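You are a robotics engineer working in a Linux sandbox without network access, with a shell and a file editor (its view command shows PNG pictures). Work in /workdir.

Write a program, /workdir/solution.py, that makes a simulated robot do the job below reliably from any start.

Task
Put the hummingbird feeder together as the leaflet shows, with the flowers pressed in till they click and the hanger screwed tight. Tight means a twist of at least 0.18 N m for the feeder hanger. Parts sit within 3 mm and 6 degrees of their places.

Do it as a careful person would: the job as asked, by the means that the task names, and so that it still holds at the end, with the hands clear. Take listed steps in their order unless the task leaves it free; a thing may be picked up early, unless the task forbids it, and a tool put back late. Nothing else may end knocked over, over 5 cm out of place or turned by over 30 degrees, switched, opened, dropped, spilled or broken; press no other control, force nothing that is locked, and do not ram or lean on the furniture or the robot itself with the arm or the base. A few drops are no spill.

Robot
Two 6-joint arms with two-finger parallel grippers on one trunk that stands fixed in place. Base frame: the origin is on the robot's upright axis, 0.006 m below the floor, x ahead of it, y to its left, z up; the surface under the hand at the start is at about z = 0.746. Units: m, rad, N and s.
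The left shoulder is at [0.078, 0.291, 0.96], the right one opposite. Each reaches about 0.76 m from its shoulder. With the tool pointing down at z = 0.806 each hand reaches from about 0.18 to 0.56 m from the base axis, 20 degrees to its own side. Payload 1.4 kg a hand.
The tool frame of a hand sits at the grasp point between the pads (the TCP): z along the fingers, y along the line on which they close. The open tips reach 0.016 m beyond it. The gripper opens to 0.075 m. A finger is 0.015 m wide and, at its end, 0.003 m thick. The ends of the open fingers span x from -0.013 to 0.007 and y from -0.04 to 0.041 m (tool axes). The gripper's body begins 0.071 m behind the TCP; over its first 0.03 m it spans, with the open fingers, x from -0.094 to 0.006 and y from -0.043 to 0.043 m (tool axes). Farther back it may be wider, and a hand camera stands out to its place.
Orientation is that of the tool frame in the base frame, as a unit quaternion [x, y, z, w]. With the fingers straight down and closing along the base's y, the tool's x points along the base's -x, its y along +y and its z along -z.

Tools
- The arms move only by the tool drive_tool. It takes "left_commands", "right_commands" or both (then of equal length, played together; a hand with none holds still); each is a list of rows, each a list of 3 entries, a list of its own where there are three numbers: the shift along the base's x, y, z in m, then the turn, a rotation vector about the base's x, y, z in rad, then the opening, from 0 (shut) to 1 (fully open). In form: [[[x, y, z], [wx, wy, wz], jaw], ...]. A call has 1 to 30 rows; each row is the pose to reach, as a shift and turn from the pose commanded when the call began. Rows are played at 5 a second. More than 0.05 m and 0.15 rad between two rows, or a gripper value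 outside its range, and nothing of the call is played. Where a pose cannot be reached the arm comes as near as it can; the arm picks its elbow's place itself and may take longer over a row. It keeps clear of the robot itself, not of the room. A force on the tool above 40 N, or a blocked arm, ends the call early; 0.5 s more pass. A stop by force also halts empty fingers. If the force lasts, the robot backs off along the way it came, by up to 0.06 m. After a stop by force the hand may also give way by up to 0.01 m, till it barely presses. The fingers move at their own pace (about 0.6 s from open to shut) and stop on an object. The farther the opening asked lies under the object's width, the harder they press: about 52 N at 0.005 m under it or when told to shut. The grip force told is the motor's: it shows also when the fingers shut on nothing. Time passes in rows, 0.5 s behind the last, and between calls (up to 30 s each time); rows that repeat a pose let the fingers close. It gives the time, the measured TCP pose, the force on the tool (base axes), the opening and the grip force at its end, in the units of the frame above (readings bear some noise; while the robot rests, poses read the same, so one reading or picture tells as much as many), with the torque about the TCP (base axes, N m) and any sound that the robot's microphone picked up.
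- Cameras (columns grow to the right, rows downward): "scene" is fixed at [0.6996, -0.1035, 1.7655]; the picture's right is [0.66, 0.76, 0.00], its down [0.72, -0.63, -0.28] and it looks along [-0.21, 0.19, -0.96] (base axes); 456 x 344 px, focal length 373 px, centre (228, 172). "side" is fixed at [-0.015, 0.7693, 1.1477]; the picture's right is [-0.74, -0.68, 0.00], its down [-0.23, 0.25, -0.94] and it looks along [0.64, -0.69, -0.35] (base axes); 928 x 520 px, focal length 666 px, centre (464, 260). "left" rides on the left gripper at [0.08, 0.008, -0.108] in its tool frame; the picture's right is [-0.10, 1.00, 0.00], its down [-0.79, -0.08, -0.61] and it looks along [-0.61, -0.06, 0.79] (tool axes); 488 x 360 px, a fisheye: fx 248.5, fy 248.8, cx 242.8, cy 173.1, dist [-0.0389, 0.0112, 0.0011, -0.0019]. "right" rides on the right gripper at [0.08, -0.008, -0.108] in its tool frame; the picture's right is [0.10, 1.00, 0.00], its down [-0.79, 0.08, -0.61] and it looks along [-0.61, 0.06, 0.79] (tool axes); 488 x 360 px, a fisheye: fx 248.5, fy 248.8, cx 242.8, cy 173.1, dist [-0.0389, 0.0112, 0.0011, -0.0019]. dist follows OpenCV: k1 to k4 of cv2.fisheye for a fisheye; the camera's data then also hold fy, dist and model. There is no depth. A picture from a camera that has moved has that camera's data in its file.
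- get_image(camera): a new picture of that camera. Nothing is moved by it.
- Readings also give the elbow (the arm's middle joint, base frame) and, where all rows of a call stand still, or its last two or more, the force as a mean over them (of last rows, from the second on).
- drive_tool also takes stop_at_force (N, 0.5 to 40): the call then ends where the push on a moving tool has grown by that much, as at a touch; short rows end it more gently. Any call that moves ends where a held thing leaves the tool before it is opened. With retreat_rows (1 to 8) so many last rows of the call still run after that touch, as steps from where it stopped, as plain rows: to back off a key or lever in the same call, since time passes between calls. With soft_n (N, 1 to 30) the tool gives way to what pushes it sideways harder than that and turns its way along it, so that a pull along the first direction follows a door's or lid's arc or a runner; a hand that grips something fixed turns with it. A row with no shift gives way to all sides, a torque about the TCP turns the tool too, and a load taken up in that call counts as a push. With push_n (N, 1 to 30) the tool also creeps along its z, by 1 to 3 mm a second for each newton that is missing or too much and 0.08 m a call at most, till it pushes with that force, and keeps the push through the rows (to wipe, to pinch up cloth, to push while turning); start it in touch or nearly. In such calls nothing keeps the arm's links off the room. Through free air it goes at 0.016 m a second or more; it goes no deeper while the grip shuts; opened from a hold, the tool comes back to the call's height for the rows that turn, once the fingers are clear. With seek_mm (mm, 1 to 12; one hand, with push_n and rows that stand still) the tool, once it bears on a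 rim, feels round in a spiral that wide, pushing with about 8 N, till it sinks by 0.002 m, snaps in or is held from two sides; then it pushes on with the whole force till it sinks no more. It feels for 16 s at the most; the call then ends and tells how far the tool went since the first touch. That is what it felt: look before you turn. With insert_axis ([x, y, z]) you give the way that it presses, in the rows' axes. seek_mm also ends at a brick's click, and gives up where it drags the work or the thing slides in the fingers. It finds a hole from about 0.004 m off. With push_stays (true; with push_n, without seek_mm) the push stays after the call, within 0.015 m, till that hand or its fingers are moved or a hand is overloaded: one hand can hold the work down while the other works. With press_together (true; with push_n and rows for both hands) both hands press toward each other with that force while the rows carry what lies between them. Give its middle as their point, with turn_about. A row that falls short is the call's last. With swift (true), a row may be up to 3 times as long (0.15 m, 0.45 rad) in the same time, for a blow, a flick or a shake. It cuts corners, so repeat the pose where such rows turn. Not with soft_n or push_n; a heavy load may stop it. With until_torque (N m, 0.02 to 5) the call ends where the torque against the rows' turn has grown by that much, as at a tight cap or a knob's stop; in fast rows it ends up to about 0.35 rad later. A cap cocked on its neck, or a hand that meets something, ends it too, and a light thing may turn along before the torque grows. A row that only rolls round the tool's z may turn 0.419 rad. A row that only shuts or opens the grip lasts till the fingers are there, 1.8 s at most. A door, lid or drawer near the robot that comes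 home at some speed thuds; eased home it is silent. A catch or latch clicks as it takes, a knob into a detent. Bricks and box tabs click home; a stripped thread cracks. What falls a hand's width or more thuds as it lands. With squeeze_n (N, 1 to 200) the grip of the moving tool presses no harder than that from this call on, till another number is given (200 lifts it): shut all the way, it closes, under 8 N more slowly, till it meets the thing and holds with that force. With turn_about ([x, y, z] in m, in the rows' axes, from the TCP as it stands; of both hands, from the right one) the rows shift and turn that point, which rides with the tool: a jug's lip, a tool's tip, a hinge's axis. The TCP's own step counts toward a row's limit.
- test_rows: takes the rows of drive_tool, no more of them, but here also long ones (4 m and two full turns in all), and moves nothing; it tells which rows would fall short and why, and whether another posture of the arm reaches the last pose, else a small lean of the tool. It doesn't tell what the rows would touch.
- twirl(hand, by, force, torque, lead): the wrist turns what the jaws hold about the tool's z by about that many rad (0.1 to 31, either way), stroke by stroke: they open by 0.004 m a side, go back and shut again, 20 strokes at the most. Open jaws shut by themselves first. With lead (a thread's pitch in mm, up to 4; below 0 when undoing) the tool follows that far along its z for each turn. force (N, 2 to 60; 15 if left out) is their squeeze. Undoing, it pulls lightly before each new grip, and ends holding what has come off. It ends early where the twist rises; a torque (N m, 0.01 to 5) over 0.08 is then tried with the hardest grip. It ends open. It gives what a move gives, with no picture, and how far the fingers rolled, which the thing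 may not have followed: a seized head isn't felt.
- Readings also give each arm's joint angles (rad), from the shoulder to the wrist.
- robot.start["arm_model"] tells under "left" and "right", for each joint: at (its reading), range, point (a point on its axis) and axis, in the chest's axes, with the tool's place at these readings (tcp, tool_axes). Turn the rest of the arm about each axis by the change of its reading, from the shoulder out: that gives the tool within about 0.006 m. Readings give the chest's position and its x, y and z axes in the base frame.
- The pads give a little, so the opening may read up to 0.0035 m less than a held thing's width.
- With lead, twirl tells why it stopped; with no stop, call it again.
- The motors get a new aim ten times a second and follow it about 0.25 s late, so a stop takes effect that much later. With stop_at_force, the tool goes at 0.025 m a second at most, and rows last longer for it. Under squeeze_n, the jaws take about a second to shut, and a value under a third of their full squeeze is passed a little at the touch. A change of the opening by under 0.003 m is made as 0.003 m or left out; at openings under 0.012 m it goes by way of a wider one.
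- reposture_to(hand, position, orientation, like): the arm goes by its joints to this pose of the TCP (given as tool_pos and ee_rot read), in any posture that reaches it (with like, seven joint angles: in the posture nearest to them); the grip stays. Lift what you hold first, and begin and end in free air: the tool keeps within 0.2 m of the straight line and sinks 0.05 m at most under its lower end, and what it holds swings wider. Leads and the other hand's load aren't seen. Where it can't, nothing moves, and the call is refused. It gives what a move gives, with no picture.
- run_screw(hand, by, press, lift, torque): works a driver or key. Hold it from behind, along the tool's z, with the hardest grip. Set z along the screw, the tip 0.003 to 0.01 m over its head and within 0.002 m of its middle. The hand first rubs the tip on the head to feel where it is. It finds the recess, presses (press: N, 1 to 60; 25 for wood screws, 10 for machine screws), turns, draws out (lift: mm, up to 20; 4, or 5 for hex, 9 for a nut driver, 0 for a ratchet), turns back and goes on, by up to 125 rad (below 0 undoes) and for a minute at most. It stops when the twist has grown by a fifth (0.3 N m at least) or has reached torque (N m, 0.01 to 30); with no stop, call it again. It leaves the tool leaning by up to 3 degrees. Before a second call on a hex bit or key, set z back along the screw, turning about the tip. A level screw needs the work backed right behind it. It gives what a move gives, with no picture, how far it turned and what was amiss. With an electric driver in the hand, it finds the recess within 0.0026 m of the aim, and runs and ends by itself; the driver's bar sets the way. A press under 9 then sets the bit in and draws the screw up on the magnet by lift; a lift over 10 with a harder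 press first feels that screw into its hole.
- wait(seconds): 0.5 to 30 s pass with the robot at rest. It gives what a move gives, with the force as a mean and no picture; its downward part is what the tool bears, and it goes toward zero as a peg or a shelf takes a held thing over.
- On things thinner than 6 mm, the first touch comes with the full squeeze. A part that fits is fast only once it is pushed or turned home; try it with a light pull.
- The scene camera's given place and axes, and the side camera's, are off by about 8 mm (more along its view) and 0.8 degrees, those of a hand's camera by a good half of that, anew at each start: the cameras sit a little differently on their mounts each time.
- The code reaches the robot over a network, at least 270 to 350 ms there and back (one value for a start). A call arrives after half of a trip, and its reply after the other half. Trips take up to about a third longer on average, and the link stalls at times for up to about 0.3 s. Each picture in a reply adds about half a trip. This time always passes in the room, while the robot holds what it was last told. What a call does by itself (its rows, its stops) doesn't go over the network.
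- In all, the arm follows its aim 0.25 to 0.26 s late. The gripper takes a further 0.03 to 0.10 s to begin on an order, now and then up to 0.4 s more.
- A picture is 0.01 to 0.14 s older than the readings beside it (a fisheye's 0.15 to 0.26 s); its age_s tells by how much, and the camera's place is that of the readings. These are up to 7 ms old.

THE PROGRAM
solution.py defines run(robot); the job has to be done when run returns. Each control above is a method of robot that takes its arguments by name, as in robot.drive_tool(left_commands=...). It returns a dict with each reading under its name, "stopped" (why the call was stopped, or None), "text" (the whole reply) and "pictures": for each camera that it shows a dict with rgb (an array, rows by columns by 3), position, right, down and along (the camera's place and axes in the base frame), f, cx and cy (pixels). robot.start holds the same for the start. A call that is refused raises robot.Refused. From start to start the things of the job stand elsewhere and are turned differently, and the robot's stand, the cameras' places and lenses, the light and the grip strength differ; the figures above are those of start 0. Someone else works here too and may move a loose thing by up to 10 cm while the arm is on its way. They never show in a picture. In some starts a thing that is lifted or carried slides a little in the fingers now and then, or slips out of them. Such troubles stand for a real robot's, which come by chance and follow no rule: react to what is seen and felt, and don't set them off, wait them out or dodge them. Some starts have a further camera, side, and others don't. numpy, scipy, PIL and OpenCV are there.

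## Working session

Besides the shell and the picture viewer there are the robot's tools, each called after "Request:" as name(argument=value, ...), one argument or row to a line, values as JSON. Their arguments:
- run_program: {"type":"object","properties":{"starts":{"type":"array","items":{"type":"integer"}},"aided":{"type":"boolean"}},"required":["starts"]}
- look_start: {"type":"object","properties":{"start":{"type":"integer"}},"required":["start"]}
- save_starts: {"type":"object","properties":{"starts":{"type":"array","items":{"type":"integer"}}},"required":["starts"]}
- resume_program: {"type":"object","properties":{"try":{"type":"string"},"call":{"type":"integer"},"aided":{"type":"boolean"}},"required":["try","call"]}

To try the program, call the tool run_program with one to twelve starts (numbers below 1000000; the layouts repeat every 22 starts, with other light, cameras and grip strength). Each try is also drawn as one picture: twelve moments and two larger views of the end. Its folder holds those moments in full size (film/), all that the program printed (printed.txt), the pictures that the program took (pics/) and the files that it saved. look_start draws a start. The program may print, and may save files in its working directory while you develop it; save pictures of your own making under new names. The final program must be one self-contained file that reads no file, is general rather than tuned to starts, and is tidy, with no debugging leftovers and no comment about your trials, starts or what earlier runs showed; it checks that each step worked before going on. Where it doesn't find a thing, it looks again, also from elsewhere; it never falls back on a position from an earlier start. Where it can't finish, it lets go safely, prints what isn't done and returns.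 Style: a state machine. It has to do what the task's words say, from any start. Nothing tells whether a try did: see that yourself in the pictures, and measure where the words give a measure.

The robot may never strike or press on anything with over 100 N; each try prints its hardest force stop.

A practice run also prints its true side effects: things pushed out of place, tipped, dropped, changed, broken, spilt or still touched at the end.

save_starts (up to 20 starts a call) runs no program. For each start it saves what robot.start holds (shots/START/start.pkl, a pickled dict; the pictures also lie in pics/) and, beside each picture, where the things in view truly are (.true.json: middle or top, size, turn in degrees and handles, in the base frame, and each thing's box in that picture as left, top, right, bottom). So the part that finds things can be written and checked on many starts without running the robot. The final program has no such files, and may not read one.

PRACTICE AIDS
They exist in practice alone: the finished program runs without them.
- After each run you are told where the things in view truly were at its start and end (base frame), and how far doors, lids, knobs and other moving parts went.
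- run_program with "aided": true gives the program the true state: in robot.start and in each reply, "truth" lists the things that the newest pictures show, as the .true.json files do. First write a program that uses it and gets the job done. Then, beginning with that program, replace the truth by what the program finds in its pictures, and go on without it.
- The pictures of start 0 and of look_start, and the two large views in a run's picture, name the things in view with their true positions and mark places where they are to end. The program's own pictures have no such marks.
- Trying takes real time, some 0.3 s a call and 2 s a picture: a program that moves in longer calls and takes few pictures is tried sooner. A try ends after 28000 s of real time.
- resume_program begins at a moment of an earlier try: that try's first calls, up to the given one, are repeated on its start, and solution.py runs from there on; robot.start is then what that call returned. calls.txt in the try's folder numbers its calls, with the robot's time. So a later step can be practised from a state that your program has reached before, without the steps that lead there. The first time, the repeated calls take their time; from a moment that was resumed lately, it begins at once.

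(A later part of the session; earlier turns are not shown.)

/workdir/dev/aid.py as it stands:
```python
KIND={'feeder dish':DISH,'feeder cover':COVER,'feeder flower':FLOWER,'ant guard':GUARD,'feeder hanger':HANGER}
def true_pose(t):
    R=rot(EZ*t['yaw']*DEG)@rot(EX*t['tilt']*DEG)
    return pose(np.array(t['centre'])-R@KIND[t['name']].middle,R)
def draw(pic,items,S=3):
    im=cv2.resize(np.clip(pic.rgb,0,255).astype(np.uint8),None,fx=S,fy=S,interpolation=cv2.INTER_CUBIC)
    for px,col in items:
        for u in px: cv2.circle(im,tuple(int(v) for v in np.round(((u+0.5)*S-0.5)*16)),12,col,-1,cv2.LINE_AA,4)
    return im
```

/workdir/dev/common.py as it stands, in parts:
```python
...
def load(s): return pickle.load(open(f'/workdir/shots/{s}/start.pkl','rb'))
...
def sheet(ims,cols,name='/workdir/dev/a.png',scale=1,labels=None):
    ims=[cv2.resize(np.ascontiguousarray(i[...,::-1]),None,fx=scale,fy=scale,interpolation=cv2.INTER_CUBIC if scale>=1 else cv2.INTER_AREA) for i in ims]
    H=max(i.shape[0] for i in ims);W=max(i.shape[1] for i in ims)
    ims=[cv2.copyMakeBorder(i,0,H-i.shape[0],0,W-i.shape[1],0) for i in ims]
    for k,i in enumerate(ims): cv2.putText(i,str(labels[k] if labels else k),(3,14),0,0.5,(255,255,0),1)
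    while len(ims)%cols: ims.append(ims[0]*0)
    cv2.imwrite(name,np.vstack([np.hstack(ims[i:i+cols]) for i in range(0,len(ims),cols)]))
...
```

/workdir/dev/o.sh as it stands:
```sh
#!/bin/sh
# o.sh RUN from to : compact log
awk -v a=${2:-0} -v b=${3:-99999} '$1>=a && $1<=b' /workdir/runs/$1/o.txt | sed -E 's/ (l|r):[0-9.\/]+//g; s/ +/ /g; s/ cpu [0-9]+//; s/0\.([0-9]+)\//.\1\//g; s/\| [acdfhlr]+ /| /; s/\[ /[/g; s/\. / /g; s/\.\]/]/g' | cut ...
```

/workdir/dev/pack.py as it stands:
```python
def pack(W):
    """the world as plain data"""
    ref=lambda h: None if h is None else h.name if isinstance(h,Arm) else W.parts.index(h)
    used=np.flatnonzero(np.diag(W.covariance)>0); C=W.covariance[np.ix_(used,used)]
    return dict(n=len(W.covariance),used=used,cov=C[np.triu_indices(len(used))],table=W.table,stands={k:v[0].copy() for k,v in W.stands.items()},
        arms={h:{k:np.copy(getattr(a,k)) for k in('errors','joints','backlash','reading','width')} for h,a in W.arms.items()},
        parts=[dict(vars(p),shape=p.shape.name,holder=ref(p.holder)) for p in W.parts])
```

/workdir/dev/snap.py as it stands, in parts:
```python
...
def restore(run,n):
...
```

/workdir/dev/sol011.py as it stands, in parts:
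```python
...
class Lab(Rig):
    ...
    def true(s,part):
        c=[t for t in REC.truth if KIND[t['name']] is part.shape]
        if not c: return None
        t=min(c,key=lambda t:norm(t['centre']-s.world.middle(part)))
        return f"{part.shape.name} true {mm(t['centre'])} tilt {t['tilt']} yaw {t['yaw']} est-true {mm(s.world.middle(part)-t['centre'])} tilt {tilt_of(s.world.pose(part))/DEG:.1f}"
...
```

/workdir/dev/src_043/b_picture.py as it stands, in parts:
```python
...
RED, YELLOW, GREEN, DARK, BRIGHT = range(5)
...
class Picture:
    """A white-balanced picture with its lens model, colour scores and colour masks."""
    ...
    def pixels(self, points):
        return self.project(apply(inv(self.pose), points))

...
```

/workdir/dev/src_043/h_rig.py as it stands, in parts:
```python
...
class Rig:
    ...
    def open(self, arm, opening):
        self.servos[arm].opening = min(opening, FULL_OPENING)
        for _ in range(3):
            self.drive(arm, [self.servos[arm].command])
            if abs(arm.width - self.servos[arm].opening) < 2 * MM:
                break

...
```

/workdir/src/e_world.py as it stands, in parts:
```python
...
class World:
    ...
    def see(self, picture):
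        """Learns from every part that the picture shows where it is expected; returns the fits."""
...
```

View /workdir/dev/a.png

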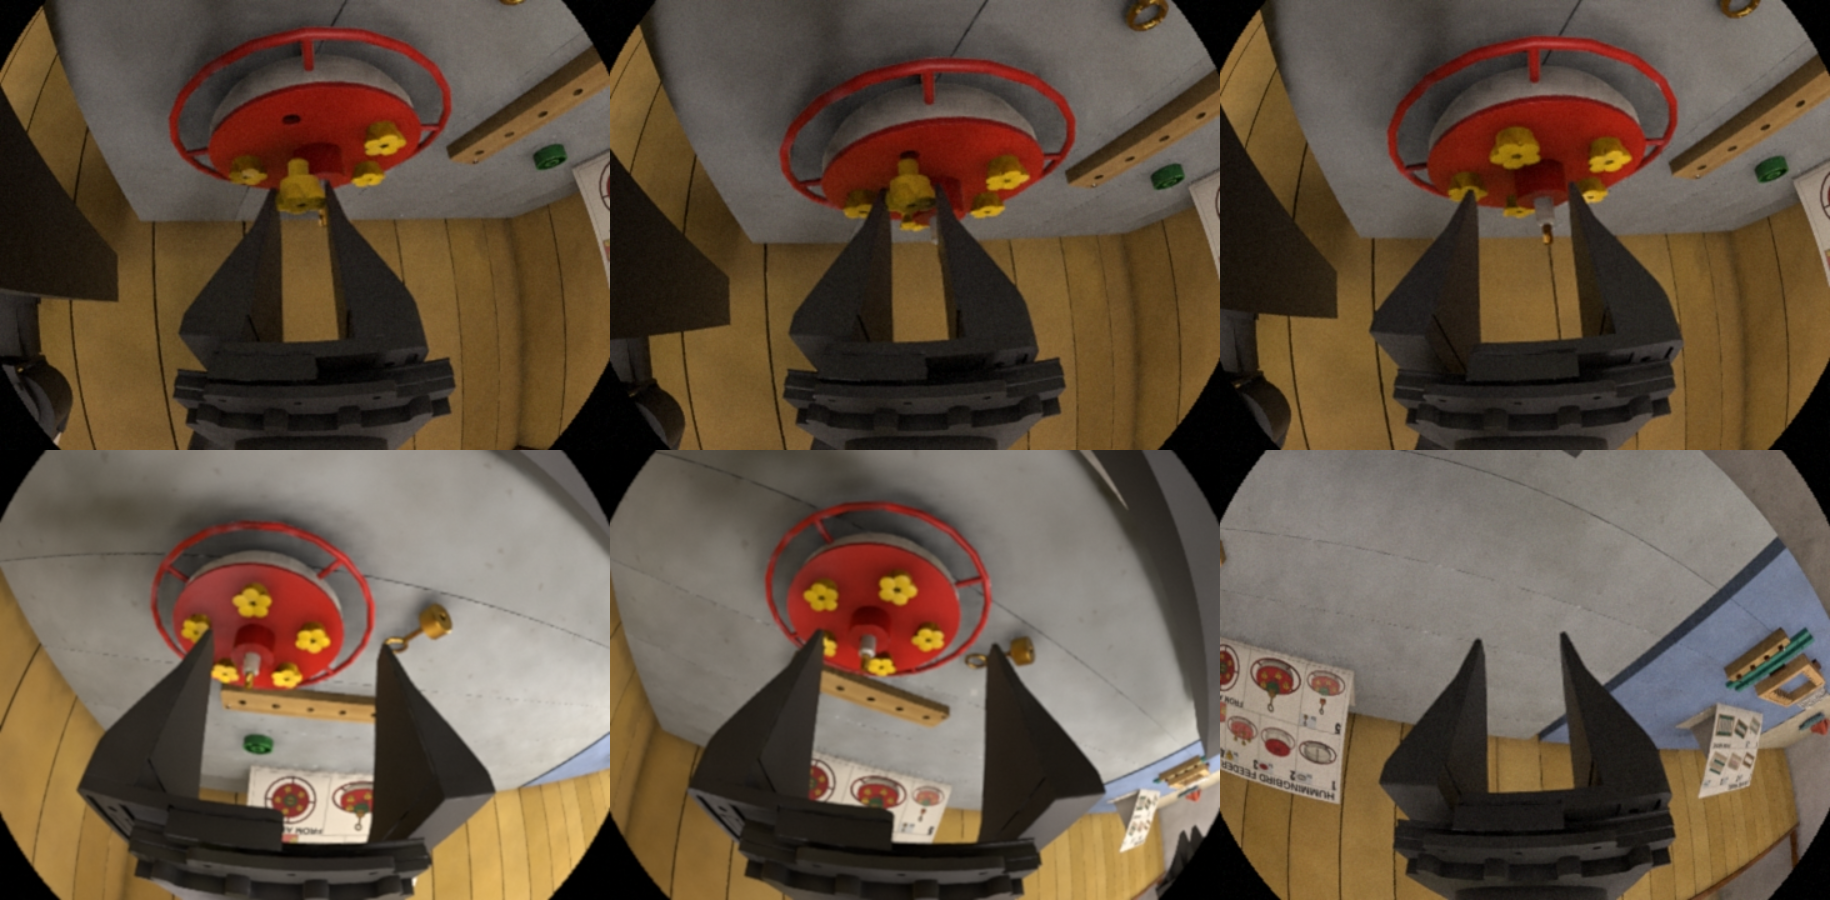

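Request:
run_program(
  starts=[7024,7019,7020,7026],
  aided=true,
)

```text
start 7024: the program ran to its end; ended at 871 s after 447 calls; force stops 0; side effects: none; picture: runs/044_start7024/film.png
truly, at the start (base frame, m): feeder dish middle [0.39, 0.226, 0.78], turned -15.0 degrees; feeder cover middle [0.522, 0.504, 0.755], turned 24.0 degrees; ant guard middle [0.626, -0.094, 0.748], turned -133.0 degrees; feeder flower middle [0.502, 0.104, 0.751], turned 3.0 degrees; feeder flower middle [0.524, -0.124, 0.751], turned -6.0 degrees; feeder flower middle [0.596, -0.005, 0.751], turned -11.0 degrees; feeder flower middle [0.537, -0.24, 0.751], turned -119.0 degrees; feeder flower middle [0.44, 0.025, 0.751], turned -130.0 degrees; feeder hanger middle [0.335, 0.003, 0.749], turned 77.0 degrees
truly, at the end (base frame, m): feeder dish middle [0.314, -0.164, 0.78], turned -125.0 degrees; feeder cover middle [0.313, -0.164, 0.778], turned -125.0 degrees; ant guard middle [0.314, -0.164, 0.802], turned 177.0 degrees; feeder flower middle [0.288, -0.201, 0.775], turned -140.0 degrees; feeder flower middle [0.356, -0.149, 0.775], turned -41.0 degrees; feeder flower middle [0.27, -0.152, 0.775], turned -46.0 degrees; feeder flower middle [0.341, -0.2, 0.775], turned -169.0 degrees; feeder flower middle [0.312, -0.119, 0.775], turned 105.0 degrees; feeder hanger middle [0.314, -0.164, 0.847], turned 133.0 degrees
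The feeder is put together.

start 7019: the program ran to its end; ended at 991 s after 432 calls; force stops 0; side effects: none; picture: runs/044_start7019/film.png
truly, at the start (base frame, m): feeder dish middle [0.477, 0.077, 0.78], turned -88.0 degrees; feeder cover middle [0.49, 0.303, 0.755], turned -60.0 degrees; ant guard middle [0.425, -0.314, 0.747], turned -163.0 degrees; feeder flower middle [0.697, -0.206, 0.751], turned -32.0 degrees; feeder flower middle [0.57, -0.054, 0.751], turned -128.0 degrees; feeder flower middle [0.645, -0.03, 0.751], turned 26.0 degrees; feeder flower middle [0.65, -0.097, 0.751], turned 143.0 degrees; feeder flower middle [0.384, -0.239, 0.751], turned -129.0 degrees; feeder hanger middle [0.405, -0.104, 0.748], turned -45.0 degrees
truly, at the end (base frame, m): feeder dish middle [0.336, 0.039, 0.78], turned -103.0 degrees; feeder cover middle [0.336, 0.039, 0.778], turned -108.0 degrees; ant guard middle [0.425, -0.314, 0.747], turned -163.0 degrees; feeder flower middle [0.373, 0.013, 0.774], turned 59.0 degrees; feeder flower middle [0.57, -0.054, 0.751], turned -128.0 degrees; feeder flower middle [0.372, 0.066, 0.774], turned 57.0 degrees; feeder flower middle [0.322, 0.082, 0.774], turned -165.0 degrees; feeder flower middle [0.322, -0.003, 0.774], turned -103.0 degrees; feeder hanger middle [0.405, -0.104, 0.748], turned -45.0 degrees
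approach: no way to take up the flower
approach: no way to take up the flower
Not done: flower, ant guard, hanger

start 7020: the program ran to its end; ended at 954 s after 505 calls; force stops 0; side effects: none; picture: runs/044_start7020/film.png
truly, at the start (base frame, m): feeder dish middle [0.49, -0.049, 0.788], turned 84.0 degrees; feeder cover middle [0.557, 0.22, 0.763], turned -96.0 degrees; ant guard middle [0.575, -0.434, 0.756], turned 156.0 degrees; feeder flower middle [0.518, -0.185, 0.759], turned -112.0 degrees; feeder flower middle [0.433, -0.416, 0.759], turned 87.0 degrees; feeder flower middle [0.744, -0.135, 0.759], turned -86.0 degrees; feeder flower middle [0.361, -0.205, 0.759], turned -26.0 degrees; feeder flower middle [0.746, -0.068, 0.759], turned -141.0 degrees; feeder hanger middle [0.598, -0.282, 0.757], turned -10.0 degrees
truly, at the end (base frame, m): feeder dish middle [0.331, -0.071, 0.788], turned 58.0 degrees; feeder cover middle [0.331, -0.071, 0.786], turned -175.0 degrees; ant guard middle [0.331, -0.071, 0.809], turned 165.0 degrees; feeder flower middle [0.286, -0.075, 0.782], turned 176.0 degrees; feeder flower middle [0.369, -0.095, 0.782], turned 106.0 degrees; feeder flower middle [0.313, -0.03, 0.782], turned -128.0 degrees; feeder flower middle [0.365, -0.042, 0.782], turned -39.0 degrees; feeder flower middle [0.321, -0.115, 0.782], turned -178.0 degrees; feeder hanger middle [0.331, -0.071, 0.854], turned -49.0 degrees
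insert: stopped in row 4 (right hand): the held thing left the tool; the commanded pose is now the measured one
The feeder is put together.

start 7026: the program ran to its end; ended at 961 s after 487 calls; force stops 0; side effects: none; picture: runs/044_start7026/film.png
truly, at the start (base frame, m): feeder dish middle [0.469, -0.039, 0.789], turned 60.0 degrees; feeder cover middle [0.534, 0.217, 0.764], turned -106.0 degrees; ant guard middle [0.52, -0.228, 0.756], turned -26.0 degrees; feeder flower middle [0.452, -0.383, 0.76], turned -19.0 degrees; feeder flower middle [0.577, -0.358, 0.76], turned -104.0 degrees; feeder flower middle [0.603, -0.233, 0.76], turned 158.0 degrees; feeder flower middle [0.686, -0.284, 0.76], turned -123.0 degrees; feeder flower middle [0.692, -0.177, 0.76], turned -32.0 degrees; feeder hanger middle [0.554, -0.428, 0.758], turned 169.0 degrees
truly, at the end (base frame, m): feeder dish middle [0.337, -0.053, 0.789], turned 82.0 degrees; feeder cover middle [0.337, -0.053, 0.787], turned -134.0 degrees; ant guard middle [0.337, -0.053, 0.81], turned 6.0 degrees; feeder flower middle [0.343, -0.009, 0.783], turned 125.0 degrees; feeder flower middle [0.381, -0.046, 0.783], turned -53.0 degrees; feeder flower middle [0.297, -0.033, 0.783], turned -66.0 degrees; feeder flower middle [0.305, -0.085, 0.783], turned -56.0 degrees; feeder flower middle [0.358, -0.093, 0.783], turned 37.0 degrees; feeder hanger middle [0.337, -0.053, 0.855], turned -115.0 degrees
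approach: the flower is not where it was
insert: stopped in row 6 (right hand): the held thing left the tool; the commanded pose is now the measured one
The feeder is put together.
```

```bash
cd /workdir/dev; ./o.sh 044_start7019 0 440 | grep -v " push " | cut -c1-170 | awk '$1<75 || $1>235'
```

```text
0 == SURVEY t 0
1 adopt? leaflet 0.79 [692 105 876] 1
1 adopt? cover 0.95 [480 295 752] 0
1 adopt? dish 0.96 [468 73 778] 0
1 scout scene l79 c95 d95 | miss rahf -
2 adopt? ant guard 0.79 [419 -319 746] 0
2 scout left d92 c87 a81 | miss rhf -
3 scout right a76 d85 c88 | miss rhf -
6 adopt? rack 0.82 [469 -166 748] 0
6 scout scene l79 d96 c96 a93 r82 | miss hf -
12 scout left l75 d86 c90 r74 | miss hf -
14 scout left l63 d81 c99 a94 | miss hf -
16 scout left l81 d85 c90 | miss hf -
23 adopt? flower 0.88 [381 -240 747] 0
23 adopt? hanger 0.61 [403 -105 744] 102
23 scout right r62 d81 c74 a85 f89 h63 | miss f -
25 scout right l82 d79 c89 | miss f -
27 scout right l73 r66 d76 a80 h77 f87 | miss f -
27 == SEARCH t 50
29 adopt? flower 0.68 [696 -210 747] 0
29 adopt? flower 0.65 [645 -31 746] 72
29 adopt? flower 0.67 [569 -54 746] 73
29 scout right l69 f68 f65 f66 | miss f -
29 == SEARCH t 54
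31 removed flower [640 -38 741]
31 removed flower [565 -63 741]
31 scout scene l78 r82 d96 c95 a96 | miss f -
33 scout left d82 c92 h50 | miss f -
33 == SEARCH t 69
35 scout left l76 d88 r80 h84 | miss f -
35 == SEARCH t 72
38 adopt? flower 0.66 [697 -210 749] 0
38 adopt? flower 0.65 [568 -56 749] 0
38 adopt? flower 0.65 [652 -99 747] 71
38 scout right l76 d79 c89 f63 f67 f66 | miss f -
40 adopt? flower 0.57 [649 -98 750] 0
40 scout right l70 d75 c93 f77 f58 f75 | miss f -
42 adopt? flower 0.65 [697 -210 749] 0
42 adopt? flower 0.59 [644 -32 751] 0
42 adopt? flower 0.57 [568 -56 750] 0
42 scout right l81 d86 f55 f63 f65 f59 | miss -
42 == SEARCH t 101
42 known c[489 302 754] t0 e[-1 -1 -1] T0; a[422 -316 747] t0 e[-3 -2 -0] T0; f[382 -240 750] t0 e[-2 -1 -1] T0; h[402 -105 748] t102 e[-3 -1 -0] T102; f[696 -208 750] t0
42 == CHOOSE t 101
43 removed flower [648 -99 739]
43 scout scene l79 r86 d97 c95 a95 | miss f -
43 == APPROACH dish t 101
46 scout left l65 D82 r77 a88 h85 f58 f70 | miss f [476 76 779] t0 e[-1 -1 -1] T0
46 pick dish l [476 76 804] y-30 p20 t-0 r0 g20 c0.1
46 == GRASP dish t 119
48 look l62 D71 r79 a86 h88 f61 f69 | [476 76 778] t0 e[-1 -1 -2] T0
50 look l62 D68 r76 a87 h90 f58 f67 | [476 76 778] t0 e[-1 -1 -2] T0
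52 shut [9.9] 58.1
54 look l63 D71 r76 a88 h90 f63 f71 f73 | [472 77 803] t1 e[-2 -1 -1] T1
54 == CARRY dish t 132
54 goal l [330 50 804] y-45 p20 t0 r0 g20 c0.1 SET_DOWN
54 == SET_DOWN dish t 132
56 scout left l76 D68 a93 h75 f52 | miss f [329 50 807] t0 e[-2 -2 -2] T0
62 scout left l75 D81 r84 h63 | miss f [328 52 778] t0 e[-1 -1 -2] T0
62 == CHOOSE dish t 146
63 removed flower [568 -55 738]
63 removed flower [645 -32 738]
63 scout scene l78 r82 D95 c96 a97 | miss f [328 52 778] t0 e[-1 -1 -2] T0
63 == APPROACH cover t 146
65 scout left l97 C83 | miss f [489 302 753] t0 e[-1 -1 -2] T0
65 pick cover l [489 302 761] y0 p20 t-0 r0 g20 c0.1
65 == GRASP cover t 154
67 look l97 C87 | [489 302 753] t0 e[-1 -1 -2] T0
70 look l97 C85 | [489 302 753] t0 e[-1 -1 -2] T0
72 shut [30.8] 56.9
74 look l98 C78 | [487 300 781] t0 e[-0 -1 -1] T0
74 == CARRY cover t 169
74 goal l [328 52 788] y-45 p20 t0 r0 g20 c0.1 INSERT
74 == INSERT cover t 169
236 adopt? flower 0.60 [650 -98 747] 74
236 scout right l83 f58 | miss f [365 71 772] t1 e[-2 -2 -2] T0
236 == SEARCH flower t 500
236 known a[422 -316 746] t0 e[-3 -2 -1] T0; h[402 -106 747] t102 e[-3 -2 -1] T102; f[651 -98 746] t73 e[1 -1 -5] T0
236 == CHOOSE flower t 500
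237 scout scene l78 r77 d96 c97 a93 | miss f [365 71 772] t1 e[-2 -2 -2] T0
237 == APPROACH flower t 500
239 adopt? flower 0.89 [567 -55 748] 0
239 adopt? flower 0.73 [647 -99 749] 1
239 scout right l71 F72 f89 | miss [647 -99 749] t0 e[-3 -2 -2] T0
239 pinch flower r [654 -96 749] y19 p40 t0 r0 g20 c0.9
239 == APPROACH flower t 505
241 scout right l69 f90 F52 | miss [647 -99 749] t0 e[-3 -2 -2] T0
241 pick flower r [647 -99 759] y15 p35 t0 r0 g20 c1.0
241 == GRASP flower t 515
243 look l67 f91 F77 | [647 -99 749] t0 e[-3 -2 -2] T0
245 look l66 f91 F81 | [647 -99 749] t0 e[-3 -2 -2] T0
247 shut [22.1] 58.9
249 look l67 f92 F78 | [647 -99 777] t1 e[-1 -2 -2] T2
249 == CARRY flower t 530
249 goal r [315 89 786] y60 p35 t-0 r0 g16 c1.9 INSERT
249 == INSERT flower t 530
251 scout right d74 l70 c77 f90! F74 f86 f83 | miss [316 91 809] t1 e[-1 -0 -1] T3
253 look d68 l68 c84 f77! f88 F74 f78 | [314 90 788] t0 e[-1 1 -1] T2
256 look d65 l69 c85 f89! f90 F68 f76 | [314 90 787] t0 e[-0 1 -1] T2
264 == VERIFY flower t 564
265 look d69 l69 c78 f89! f90 F83 f86 | [319 83 773] t2 e[-3 1 -2] T0
265 == PRESS flower t 564
275 look l73 d87 c91 f83 F87 f75 | [320 81 772] t0 e[-2 -1 -2] T0
275 == CHOOSE flower t 582
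276 removed flower [567 -56 737]
276 scout scene l78 r81 d97 a94 | miss f [320 81 772] t0 e[-2 -1 -2] T0
276 == SEARCH flower t 582
278 scout scene l78 r82 d96 c96 a93 | miss f [320 81 772] t0 e[-2 -1 -2] T0
280 scout left d79 c72 F85 f58 f41! h58 | miss f [320 81 772] t1 e[-2 -1 -2] T0
280 == SEARCH flower t 593
282 scout left l63 d94 r67 f90 a87 h82 | miss f [320 81 772] t1 e[-2 -1 -2] T0
282 == SEARCH flower t 597
284 scout left l70 | miss f [320 81 772] t1 e[-2 -1 -2] T0
284 == SEARCH flower t 601
287 scout right l86 d71 | miss f [320 81 772] t1 e[-2 -1 -2] T0
287 == SEARCH flower t 612
290 scout left d84 c87 r75 F87 f86 f82 h74 | miss f [320 81 772] t1 e[-2 -1 -2] T0
290 == SEARCH flower t 622
292 scout left l71 | miss f [320 81 772] t1 e[-2 -1 -2] T0
292 == SEARCH flower t 626
294 scout left d83 c80 r62 F80 f69 f69 | miss f [320 81 772] t1 e[-2 -1 -2] T0
294 == SEARCH flower t 631
296 scout left | miss f [320 81 772] t1 e[-2 -1 -2] T0
296 == SEARCH flower t 634
298 scout left | miss f [320 81 772] t1 e[-2 -1 -2] T0
298 == SEARCH flower t 638
300 scout scene l78 r81 d96 c97 a92 | miss f [320 81 772] t1 e[-2 -1 -2] T0
302 scout right r69 d78 c83 a82 h58 f61 f56 f47! | miss f [320 81 772] t1 e[-2 -1 -2] T0
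302 == SEARCH flower t 645
304 scout right l88 d84 r78 c90 f91 f84 F76 | miss f [320 81 772] t1 e[-2 -1 -2] T0
304 == SEARCH flower t 649
306 scout right l67 | miss f [320 81 772] t1 e[-2 -1 -2] T0
306 == SEARCH flower t 654
308 adopt? flower 0.66 [428 -85 750] 76
308 scout right l73 r66 d79 a70 h64 f62 | miss [320 81 772] t1 e[-2 -1 -2] T0
308 == SEARCH flower t 657
308 known a[422 -316 746] t0 e[-3 -2 -1] T0; h[402 -106 747] t102 e[-3 -2 -1] T102; f[428 -85 746] t73 e[55 -98 -28] T0
308 == CHOOSE flower t 657
309 scout scene l78 r83 d95 c97 | miss [320 81 772] t1 e[-2 -1 -2] T0
309 == APPROACH flower t 657
309 !! SETBACK approach no way to take up the flower
309 pick flower None
309 == RECOVER flower t 657
313 adopt? hanger 0.66 [403 -105 746] 102
313 scout right d83 r67 c87 a79 f90 h67 f82 f72 f76 | miss [428 -85 746] t73 e[55 -98 -28] T0
313 removed flower [425 -96 743]
313 == SEARCH flower t 668
315 scout scene l78 r81 d94 c97 a93 | miss f -
317 scout left d79 c72 f81 f72 f48 h59 | miss f -
317 == SEARCH flower t 679
319 scout left l63 d93 r70 f87 f93 a87 h81 | miss f -
319 == SEARCH flower t 683
321 scout left l71 | miss f -
321 == SEARCH flower t 687
324 scout right l83 d75 | miss f -
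324 == SEARCH flower t 698
327 scout left d84 c83 r74 f83 f81 f83 h75 | miss f -
327 == SEARCH flower t 709
329 scout left l70 | miss f -
329 == SEARCH flower t 714
331 scout left d84 c79 r69 f75 f77 f78 | miss f -
331 == SEARCH flower t 718
333 scout left | miss f -
333 == SEARCH flower t 721
335 scout left | miss f -
335 == SEARCH flower t 725
337 scout scene l78 r82 d95 c97 a93 | miss f -
339 scout right r69 d79 c84 a72 h58 f67 f59 f49 | miss f -
339 == SEARCH flower t 732
341 scout right l87 d84 r79 c87 f89 f81 f78 | miss f -
341 == SEARCH flower t 736
343 scout right l64 | miss f -
343 == SEARCH flower t 741
345 adopt? ant guard 0.67 [423 -317 744] 0
345 adopt? flower 0.65 [430 -81 746] 69
345 scout right l73 r63 d80 a66 h64 f72 | miss -
345 == SEARCH flower t 744
345 known a[422 -316 746] t0 e[-3 -2 -1] T0; h[402 -106 747] t102 e[-3 -2 -1] T102; f[430 -81 746] t73 e[57 -94 -28] T0
345 == CHOOSE flower t 744
346 scout scene l77 r84 d95 c97 | miss -
346 == APPROACH flower t 744
346 !! SETBACK approach no way to take up the flower
346 pick flower None
346 == RECOVER flower t 744
350 scout right d84 r64 c85 a79 f86 h69 f81 f77 F27! f77 | miss [430 -81 746] t73 e[57 -94 -28] T0
350 removed flower [426 -91 743]
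350 == SEARCH flower t 756
352 scout scene l78 r82 d94 c97 a94 | miss f -
354 scout left d79 c74 f77 f72 f68 f57 h60 | miss f -
354 == SEARCH flower t 767
356 scout left l63 d94 r76 f91 a92 h80 | miss f -
356 == SEARCH flower t 771
358 scout left l72 | miss f -
358 == SEARCH flower t 775
361 scout right l86 d72 | miss f -
361 == SEARCH flower t 786
364 scout left d83 c84 r74 f86 f87 f81 h75 | miss f -
364 == SEARCH flower t 797
366 scout left l71 | miss f -
366 == SEARCH flower t 801
368 scout left d84 c82 r76 f87 f76 f67 | miss f -
368 == SEARCH flower t 805
370 scout left | miss f -
370 == SEARCH flower t 809
372 scout left | miss f -
372 == SEARCH flower t 813
374 scout scene l78 r83 d95 c97 a94 | miss f -
376 scout right r67 d80 c84 a84 h61 f70 f60 f47! | miss f -
376 == SEARCH flower t 820
378 scout right l90 d84 r79 c90 f91 f83 f78 | miss f -
378 == SEARCH flower t 824
380 scout right l65 | miss f -
380 == SEARCH flower t 828
382 adopt? ant guard 0.66 [423 -316 744] 0
382 adopt? hanger 0.62 [403 -105 746] 102
382 scout right l75 r69 d78 a68 h63 f62 | miss f -
382 == SEARCH flower t 831
384 scout right | miss f -
384 == SEARCH flower t 839
386 scout right l68 | miss f -
386 == SEARCH flower t 845
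388 scout right l84 r69 a85 h65 | miss f -
388 == SEARCH flower t 850
390 scout right | miss f -
390 == SEARCH flower t 854
392 scout right | miss f -
392 == SEARCH flower t 868
393 scout scene l77 r82 d95 c97 a96 | miss f -
395 scout left d79 c72 f83 f78 f53 h60 | miss f -
395 == SEARCH flower t 883
397 scout left l64 d94 r72 f86 f95 a90 h84 | miss f -
397 == SEARCH flower t 888
399 scout left l72 | miss f -
399 == SEARCH flower t 891
402 scout right l83 d73 | miss f -
402 == SEARCH flower t 903
405 scout left d83 c85 r74 f86 f84 f86 h79 | miss f -
405 == SEARCH flower t 914
407 scout left l72 | miss f -
407 == SEARCH flower t 918
409 scout left d84 c82 r73 f85 f69 f66 | miss f -
409 == SEARCH flower t 922
411 scout left | miss f -
411 == SEARCH flower t 925
413 scout left | miss f -
413 == SEARCH flower t 929
415 scout scene l78 r81 d95 c97 a92 | miss f -
417 scout right r67 d79 c82 a76 h61 f70 f55 f48! | miss f -
417 == SEARCH flower t 936
419 scout right l87 d84 r79 c90 f90 f80 f79 | miss f -
419 == SEARCH flower t 940
421 scout right l64 | miss f -
421 == SEARCH flower t 944
423 adopt? hanger 0.65 [403 -105 746] 102
423 scout right l74 r61 d80 a69 h65 f73 | miss f -
423 == SEARCH flower t 947
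425 scout right | miss f -
425 == SEARCH flower t 955
427 scout right l86 r68 a75 h62 | miss f -
427 == SEARCH flower t 961
429 scout right | miss f -
429 == SEARCH flower t 965
431 scout right | miss f -
431 == SEARCH flower t 978
431 == GIVE_UP flower t 978
```

```bash
cd /workdir/dev; cat ../src/b_picture.py; python3 show.py 044_start7019 3 1.25 276 239 304 306 308 284
```

```text
# ---------------------------------------------------------------------------
# Pictures
# ---------------------------------------------------------------------------
RED, YELLOW, GREEN, DARK, BRIGHT = range(5)


def sample(image, px):
    """Bilinear lookup of a one-channel picture at (..., 2) pixel positions."""
    h, w = image.shape
    u, v = np.clip(px[..., 0], 0, w - 1.001), np.clip(px[..., 1], 0, h - 1.001)
    i, j = v.astype(int), u.astype(int)
    a, b = v - i, u - j
    return ((1 - a) * ((1 - b) * image[i, j] + b * image[i, j + 1])
            + a * ((1 - b) * image[i + 1, j] + b * image[i + 1, j + 1]))


def grown(mask, by):
    return cv2.dilate(mask, np.ones((2 * by + 1, 2 * by + 1), np.uint8))


class Picture:
    """A white-balanced picture with its lens model, colour scores and colour masks."""

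    def __init__(self, name, data):
        self.name = name
        self.focal = np.array([data["f"], data.get("fy", data["f"])])
        self.centre = np.array([data["cx"], data["cy"]])
        self.dist = np.array(data["dist"]) if data.get("model") == "fisheye" else None
        axes = np.array([data["right"], data["down"], data["along"]]).T
        self.given = pose(data["position"], Rotation.from_matrix(axes).as_matrix())
        self.pose = self.given
        rgb = cv2.GaussianBlur(np.asarray(data["rgb"], np.float32), (0, 0), 0.6)
        self.size = np.array(rgb.shape[1::-1])
        self.rgb = rgb / self.cast(rgb)
        r, g, b = np.moveaxis(self.rgb, -1, 0)
        level, light = self.rgb.max(-1) + 12, 60 * np.log(self.rgb.mean(-1) + 60)
        self.score = [r - g, np.minimum(r, g) - b, g - r, -light, light]
        self.mask = [(r - g > 0.36 * level) & (g - b < 0.3 * (r - b)),
                     (r - b > 0.42 * level) & (g - b > 0.42 * (r - b)) & (r > 0.95 * g),
                     (g - r > 0.16 * level) & (g - b > 0.1 * level)]

    @staticmethod
    def cast(rgb):
        """The colour of the nearly grey surfaces."""
        px = rgb[::4, ::4].reshape(-1, 3)
        px = px[(px.min(1) > 45) & (px.max(1) < 245)]
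        px = px / px.mean(1, keepdims=True)
        cast = np.ones(3, np.float32)
        for spread in (0.25, 0.1, 0.05):
            near = px[np.abs(px - cast).max(1) < spread]
            if len(near) > 200:
                cast = np.median(near, 0)
        return cast

    def distort(self, angle):
        return angle * np.polyval(np.r_[self.dist[::-1], 1], angle**2)

    def project(self, points):
        """Pixels of points given in the camera's frame."""
        xy, z = points[..., :2], points[..., 2:]
        if self.dist is None:
            return xy / np.maximum(z, 1e-3) * self.focal + self.centre
        r = np.maximum(norm(xy, axis=-1, keepdims=True), 1e-12)
        return xy / r * self.distort(np.minimum(np.arctan2(r, z), 1.5)) * self.focal + self.centre

    def rays(self, px):
        """Unit directions of pixels, in the camera's frame."""
        xy = (np.asarray(px, float) - self.centre) / self.focal
        if self.dist is None:
            return unit(np.concatenate([xy, np.ones_like(xy[..., :1])], -1))
        angle = r = norm(xy, axis=-1, keepdims=True)
        for _ in range(5):
            angle = angle + r - self.distort(angle)
        return np.concatenate([unit(xy) * np.sin(angle), np.cos(angle)], -1)

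    def pixels(self, points):
        return self.project(apply(inv(self.pose), points))

    def on_level(self, px, z):
        """Where the pixels' rays meet the level plane at height z."""
        d = self.rays(px) @ self.pose[:3, :3].T
        return self.pose[:3, 3] + d * (z - self.pose[2, 3]) / np.minimum(d[..., 2:], -1e-3)

    def shows(self, px):
        """Which pixels lie in the picture."""
        inside = ((px > 2) & (px < self.size - 3)).all(-1)
        if self.dist is not None:
            inside &= norm((px - self.centre) / self.focal, axis=-1) < 1.0
        return inside

    def edges(self, px, normals, colours, reach):
        """Offset along each outward normal to where its colour falls off, and how steeply."""
        steps = np.arange(-reach - 1, reach + 1.01, 0.5)
        lines = px[:, None] + steps[:, None] * normals[:, None]
        profile = np.zeros(lines.shape[:2])
        for colour in np.unique(colours):
            profile[colours == colour] = sample(self.score[colour], lines[colours == colour])
        fall, steps = profile[:, :-2] - profile[:, 2:], steps[1:-1]
        peaks = (fall[:, 1:-1] >= fall[:, :-2]) & (fall[:, 1:-1] >= fall[:, 2:])
        best = (fall[:, 1:-1] * peaks * (1 - 0.4 * (steps[1:-1] / reach)**2)).argmax(1)
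        rows = np.arange(len(px))
        a, b, c = fall[rows, best], fall[rows, best + 1], fall[rows, best + 2]
        offset = steps[best + 1] + 0.25 * np.clip((c - a) / np.maximum(2 * b - a - c, 1e-6), -1, 1)
        return offset, b * peaks[rows, best]
```

View /workdir/dev/a.png

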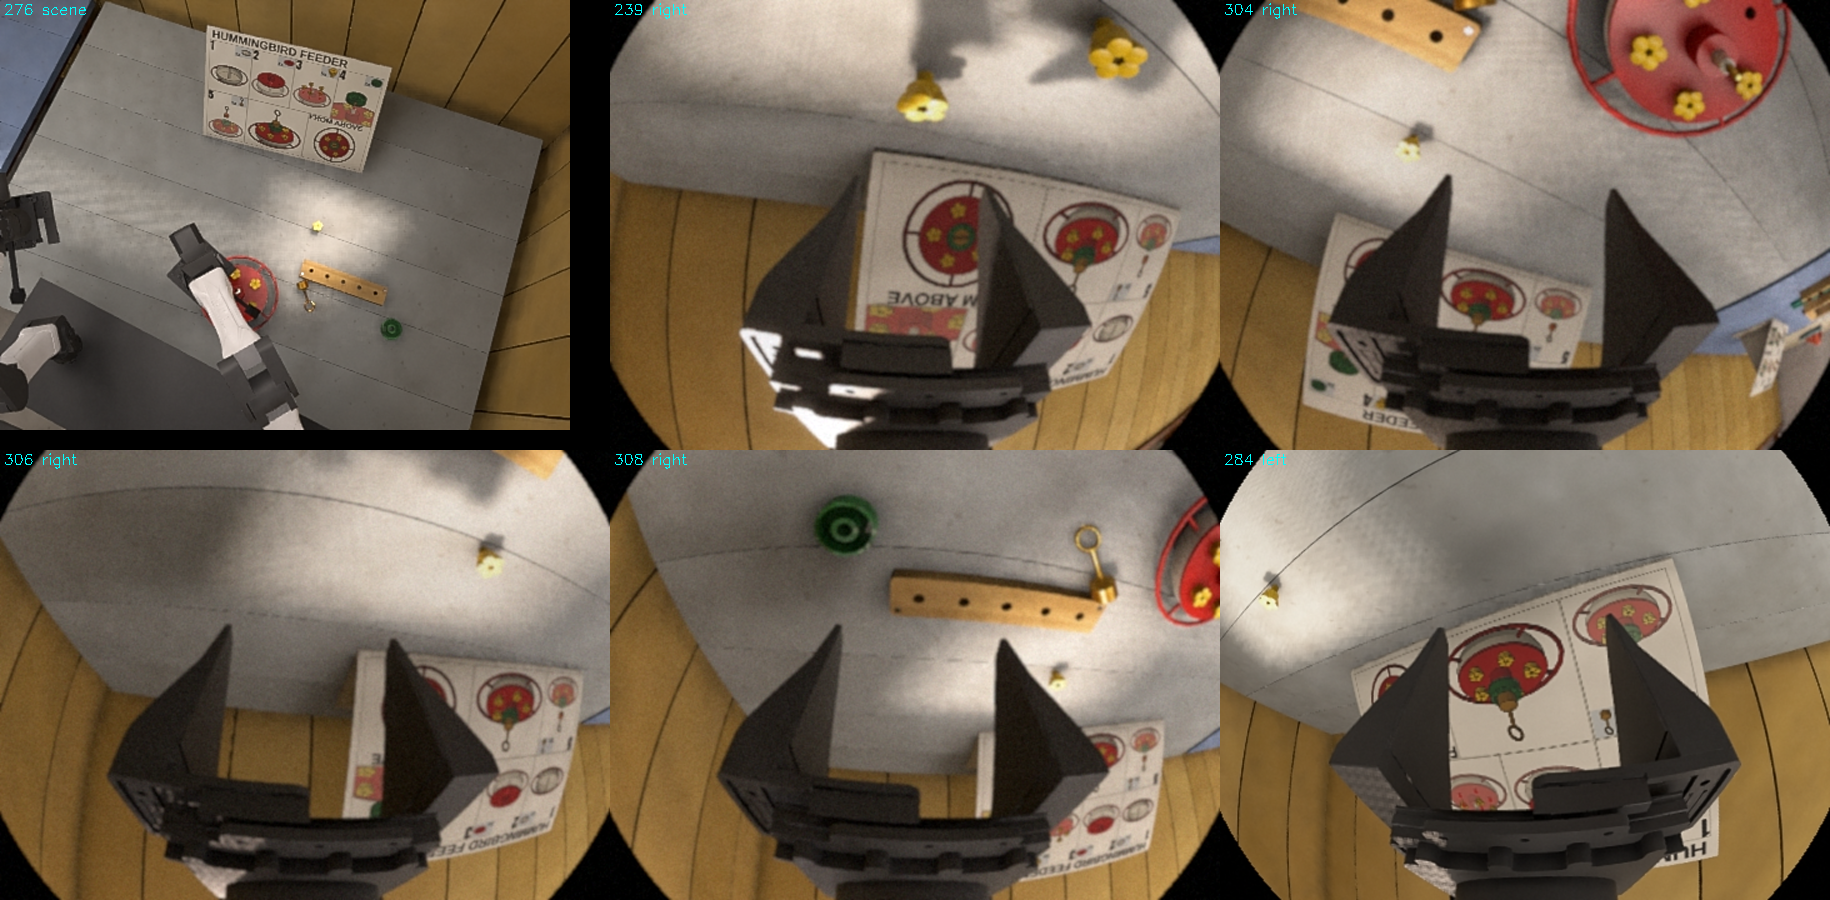

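```bash
cd /workdir/dev; cat > t42.py <<'E'
from snap import *
run='044_start7019'
ims=[]
for n in (276,304,306,308,284,239):
    J,P=restore(run,n); J.world.see(P)
    at=np.array([0.567,-0.055,0.755]) if n!=239 else np.array([.647,-.099,.755])
    if n==276: c=np.array([318,226])/1.25
    else: c=P.pixels(at)
    u,v=np.rint(c).astype(int); R=8 if n==276 else 24
    crop=P.rgb[v-R:v+R,u-R:u+R]; m=P.mask[YELLOW][v-R:v+R,u-R:u+R]
    a=cv2.resize(np.clip(crop,0,255).astype(np.uint8),(240,240),interpolation=0); b=cv2.resize(m.astype(np.uint8)*255,(240,240),interpolation=0)
    s=cv2.resize(np.clip(P.score[YELLOW][v-R:v+R,u-R:u+R]*2,0,255).astype(np.uint8),(240,240),interpolation=0)
    ims.append(np.vstack([a,np.dstack([b]*3),np.dstack([s]*3)]))
    print(n,[tuple(int(x) for x in P.rgb[v,u+k]) for k in (range(-5,6) if n==276 else range(-12,13,3))])
cv2.imwrite('a.png',np.hstack(ims)[...,::-1])
E
python3 t42.py; ls; ls ../shots | wc -l; cat lib.py common.py
```

```text
276 [(186, 180, 159), (189, 185, 134), (228, 232, 154), (240, 249, 159), (239, 248, 158), (235, 241, 147), (239, 247, 158), (238, 246, 177), (223, 225, 182), (204, 200, 178), (202, 196, 186)]
304 [(206, 211, 205), (210, 221, 210), (208, 219, 188), (203, 206, 148), (211, 218, 183), (212, 222, 198), (201, 207, 163), (187, 182, 169), (188, 186, 183)]
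306 [(186, 180, 171), (146, 132, 84), (187, 189, 147), (212, 224, 196), (212, 225, 191), (215, 228, 197), (213, 228, 190), (208, 218, 185), (202, 208, 201)]
308 [(221, 224, 223), (212, 213, 207), (161, 149, 111), (200, 202, 155), (221, 225, 173), (229, 236, 191), (225, 228, 198), (218, 219, 215), (215, 217, 219)]
284 [(174, 176, 175), (216, 219, 209), (222, 232, 199), (227, 236, 213), (228, 232, 186), (213, 208, 164), (159, 139, 85), (212, 208, 201), (212, 211, 209)]
239 [(153, 125, 32), (167, 136, 23), (192, 161, 43), (211, 191, 72), (215, 204, 89), (216, 220, 123), (214, 223, 185), (215, 227, 216), (211, 215, 173)]
a.png
a1.png
a11.png
a16.png
a21.png
aid.py
b.png
c.py
c_shapes_old.py
common.py
cover.png
crops.pkl
crops.py
dish.png
e.py
e1.py
e2.py
e3.py
e4.py
e5.py
ed.py
ends.py
fake.py
final_033.py
final_043.py
fing.py
flower.png
fr.py
fr2.py
gcrop.py
guard.png
hanger.png
holds.py
hyp.pkl
hyp.py
hyp2.py
id1.py
id1_1.pkl
id1_11.pkl
id1_16.pkl
id1_21.pkl
id2.py
id3.pkl
id3.py
id4.py
id5.py
id5_q.pkl
ins.py
lib.py
mk.sh
o.sh
o1.txt
o2.txt
pack.py
prof.py
racks.pkl
rec.py
replay.py
res.py
resid.py
resid_007_start16.pkl
resid_009_start21.pkl
resid_010_start1.pkl
resid_010_start16.pkl
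resid_010_start21.pkl
shapes_p.py
show.py
slides.py
snap.py
sol009.py
sol011.py
src_033
src_040
src_042
src_043
src_ctx3
src_run12
t1.py
t10.py
t11.py
t12.py
t13.py
t14.py
t15.py
t16.py
t17.py
t18.py
t19.py
t1a.txt
t1b.txt
t2.py
t20.py
t21.py
t22.py
t23.py
t24.py
t25.py
t25.txt
t26.py
t27.py
t28.py
t29.py
t3.py
t30.py
t31.py
t32.py
t33.py
t34.py
t35.py
t36.py
t37.py
t38.py
t4.py
t40.py
t41.py
t42.py
t5.py
t6.py
t7.py
t8.py
t9.py
t_world.py
tf.txt
th.txt
tl.py
trace.py
trk.py
tune.py
tw.pkl
tw.py
unused.py
v1.py
v2.py
v3.py
v4.py
v5.py
v6.py
v7.py
x.py
x1.py
x2.py
x3.py
x4.py
x5.py
x_base.py
x_far.py
x_fs.py
x_head.txt
x_seek.py
x_self.py
x_short.py
xlib.py
yaw.py
180
import os
os.environ['OMP_NUM_THREADS']='1';os.environ['OPENBLAS_NUM_THREADS']='1'
from common import *
for f in sorted(glob.glob('/workdir/src/*.py')): exec(compile(open(f).read(),f,'exec'))
exec(open('/workdir/dev/aid.py').read())
import pickle, json, glob, numpy as np, cv2, os
def load(s): return pickle.load(open(f'/workdir/shots/{s}/start.pkl','rb'))
def truth(s):
    out={}
    for f in glob.glob(f'/workdir/shots/{s}/pics/*.true.json'):
        for t in json.load(open(f))['things']:
            out[(t['name'],tuple(t['centre']))]=t
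    return sorted(out.values(),key=lambda t:t['name'])
def sheet(ims,cols,name='/workdir/dev/a.png',scale=1,labels=None):
    ims=[cv2.resize(np.ascontiguousarray(i[...,::-1]),None,fx=scale,fy=scale,interpolation=cv2.INTER_CUBIC if scale>=1 else cv2.INTER_AREA) for i in ims]
    H=max(i.shape[0] for i in ims);W=max(i.shape[1] for i in ims)
    ims=[cv2.copyMakeBorder(i,0,H-i.shape[0],0,W-i.shape[1],0) for i in ims]
    for k,i in enumerate(ims): cv2.putText(i,str(labels[k] if labels else k),(3,14),0,0.5,(255,255,0),1)
    while len(ims)%cols: ims.append(ims[0]*0)
    cv2.imwrite(name,np.vstack([np.hstack(ims[i:i+cols]) for i in range(0,len(ims),cols)]))
def rundir(n): return sorted(glob.glob(f'/workdir/runs/{n:03d}_*') if isinstance(n,int) else glob.glob(f'/workdir/runs/{n}'))[0]
def getlog(n): return pickle.load(open(rundir(n)+'/log.pkl','rb'))
np.set_printoptions(precision=4,suppress=True,linewidth=170)
```

View /workdir/dev/a.png

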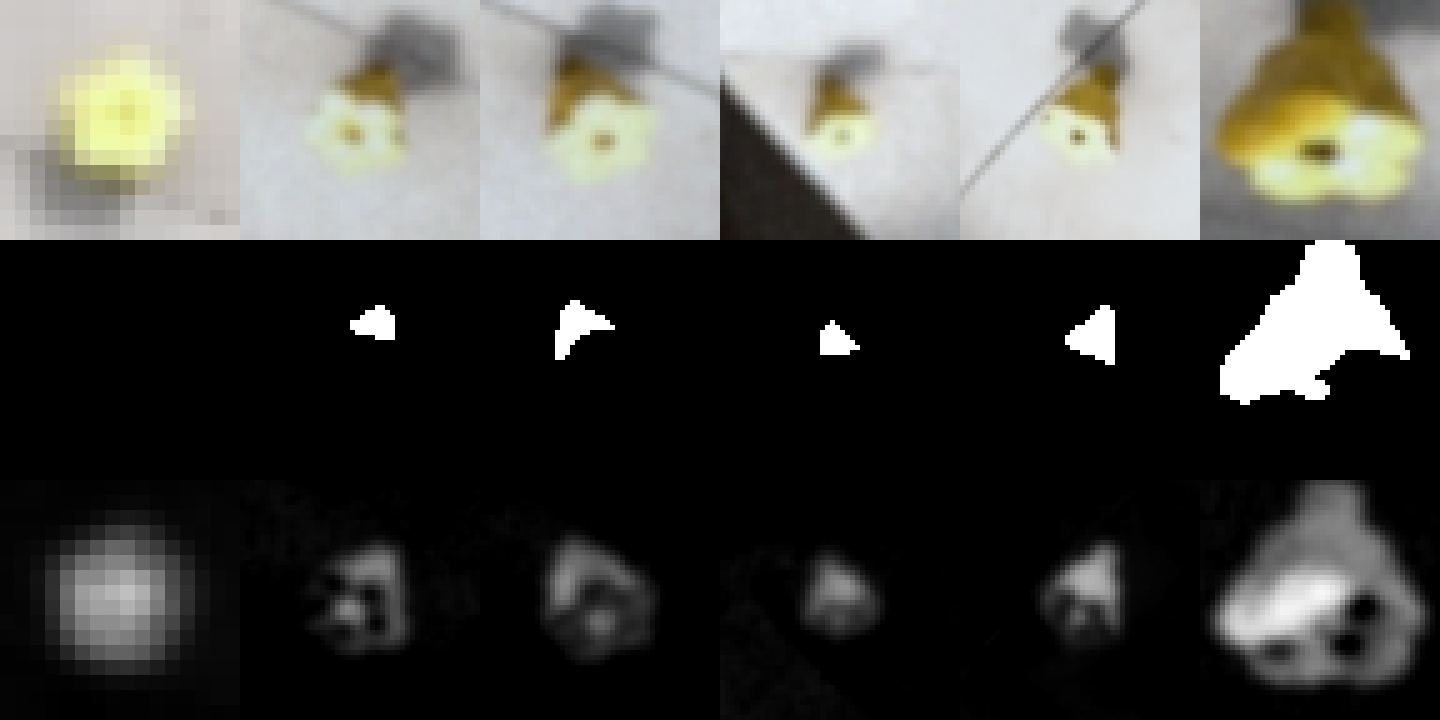

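```bash
cd /workdir/dev; ls ../shots | tr '\n' ' ' | cut -c1-900; echo; python3 -c "
import json,glob
print(json.dumps(json.load(open(glob.glob('/workdir/shots/1/pics/*scene.true.json')[0])))[:900])"; cat > t43.py <<'E'
from lib import *
import sys
rows=[];ims=[]
for s in sorted(int(d) for d in os.listdir('/workdir/shots')):
    st=load(s); P=Picture('scene',st['pictures']['scene'])
    for t in json.load(open(glob.glob(f'/workdir/shots/{s}/pics/*scene.true.json')[0]))['things']:
        col={'feeder flower':YELLOW,'feeder cover':RED,'ant guard':GREEN,'feeder hanger':YELLOW}.get(t['name'])
        if col is None: continue
        l,tp,r,b=[int(v) for v in t['box']]
        if min(l,tp)<6: continue
        m=P.mask[col][tp:b+1,l:r+1]
        rows.append((t['name'],s,m.mean(),st['pictures']['scene']['rgb'][tp-5:b+6,l-5:r+6]))
out=[];lab=[]
for name,k in (('feeder flower',36),('feeder cover',12),('ant guard',12),('feeder hanger',12)):
    R=sorted((r for r in rows if r[0]==name),key=lambda r:r[2]); print(name,len(R),np.percentile([r[2] for r in R],[1,5,25,50]))
    for r in R[:k]: out.append(cv2.resize(r[3],(130,130),interpolation=0)); lab.append(f'{r[1]} {r[2]:.2f}')
sheet(out,12,labels=lab)
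E
python3 t43.py
```

```text
0 1 10 100 101 102 103 104 105 106 107 108 109 11 110 111 112 113 114 115 116 117 118 119 12 120 121 122 123 124 125 126 127 128 129 13 130 131 132 133 134 135 136 137 138 139 14 15 16 17 18 19 2 20 21 22 23 24 25 26 27 28 29 3 30 31 32 33 34 35 36 37 38 39 4 40 41 42 43 44 45 46 47 48 49 5 50 5016 5017 5018 5019 5020 5021 5022 5023 5024 5025 5026 5027 5028 5029 5030 5031 5032 5033 5036 5037 51 52 53 54 55 56 57 58 59 6 60 61 62 63 64 65 66 67 68 69 7 70 71 72 73 74 75 76 77 78 79 8 80 81 82 83 84 85 86 87 88 89 9 90 900020 900021 900022 900023 900024 900025 900026 900027 900028 900029 900030 900031 900032 900033 900034 900035 900036 900037 900038 900039 91 92 93 94 95 96 97 98 99 

{"time_s": 0.0, "things": [{"name": "feeder dish", "centre": [0.477, 0.077, 0.772], "size": [0.187, 0.187, 0.081], "yaw": -88.0, "tilt": 0, "foot_top_z": [0.732, 0.813], "box": [189, 114, 241, 163]}, {"name": "feeder cover", "centre": [0.49, 0.303, 0.747], "size": [0.136, 0.136, 0.031], "yaw": -60.0, "tilt": 0, "foot_top_z": [0.732, 0.763], "box": [171, 72, 205, 92]}, {"name": "ant guard", "centre": [0.425, -0.314, 0.74], "size": [0.048, 0.048, 0.016], "yaw": -163.0, "tilt": 0, "foot_top_z": [0.732, 0.748], "box": [254, 235, 269, 249]}, {"name": "feeder flower", "centre": [0.697, -0.206, 0.743], "size": [0.024, 0.024, 0.023], "yaw": -32.0, "tilt": 0, "foot_top_z": [0.732, 0.755], "box": [308, 169, 315, 176]}, {"name": "feeder flower", "centre": [0.57, -0.054, 0.743], "size": [0.024, 0.024, 0.023], "yaw": -128.0, "tilt": 0, "foot_top_z": [0.732, 0.755], "box": [253, 152, 260, 158]}, {"namTraceback (most recent call last):
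  File "/workdir/dev/t43.py", line 9, in <module>
    l,tp,r,b=[int(v) for v in t['box']]
                              ~^^^^^^^
KeyError: 'box'
```

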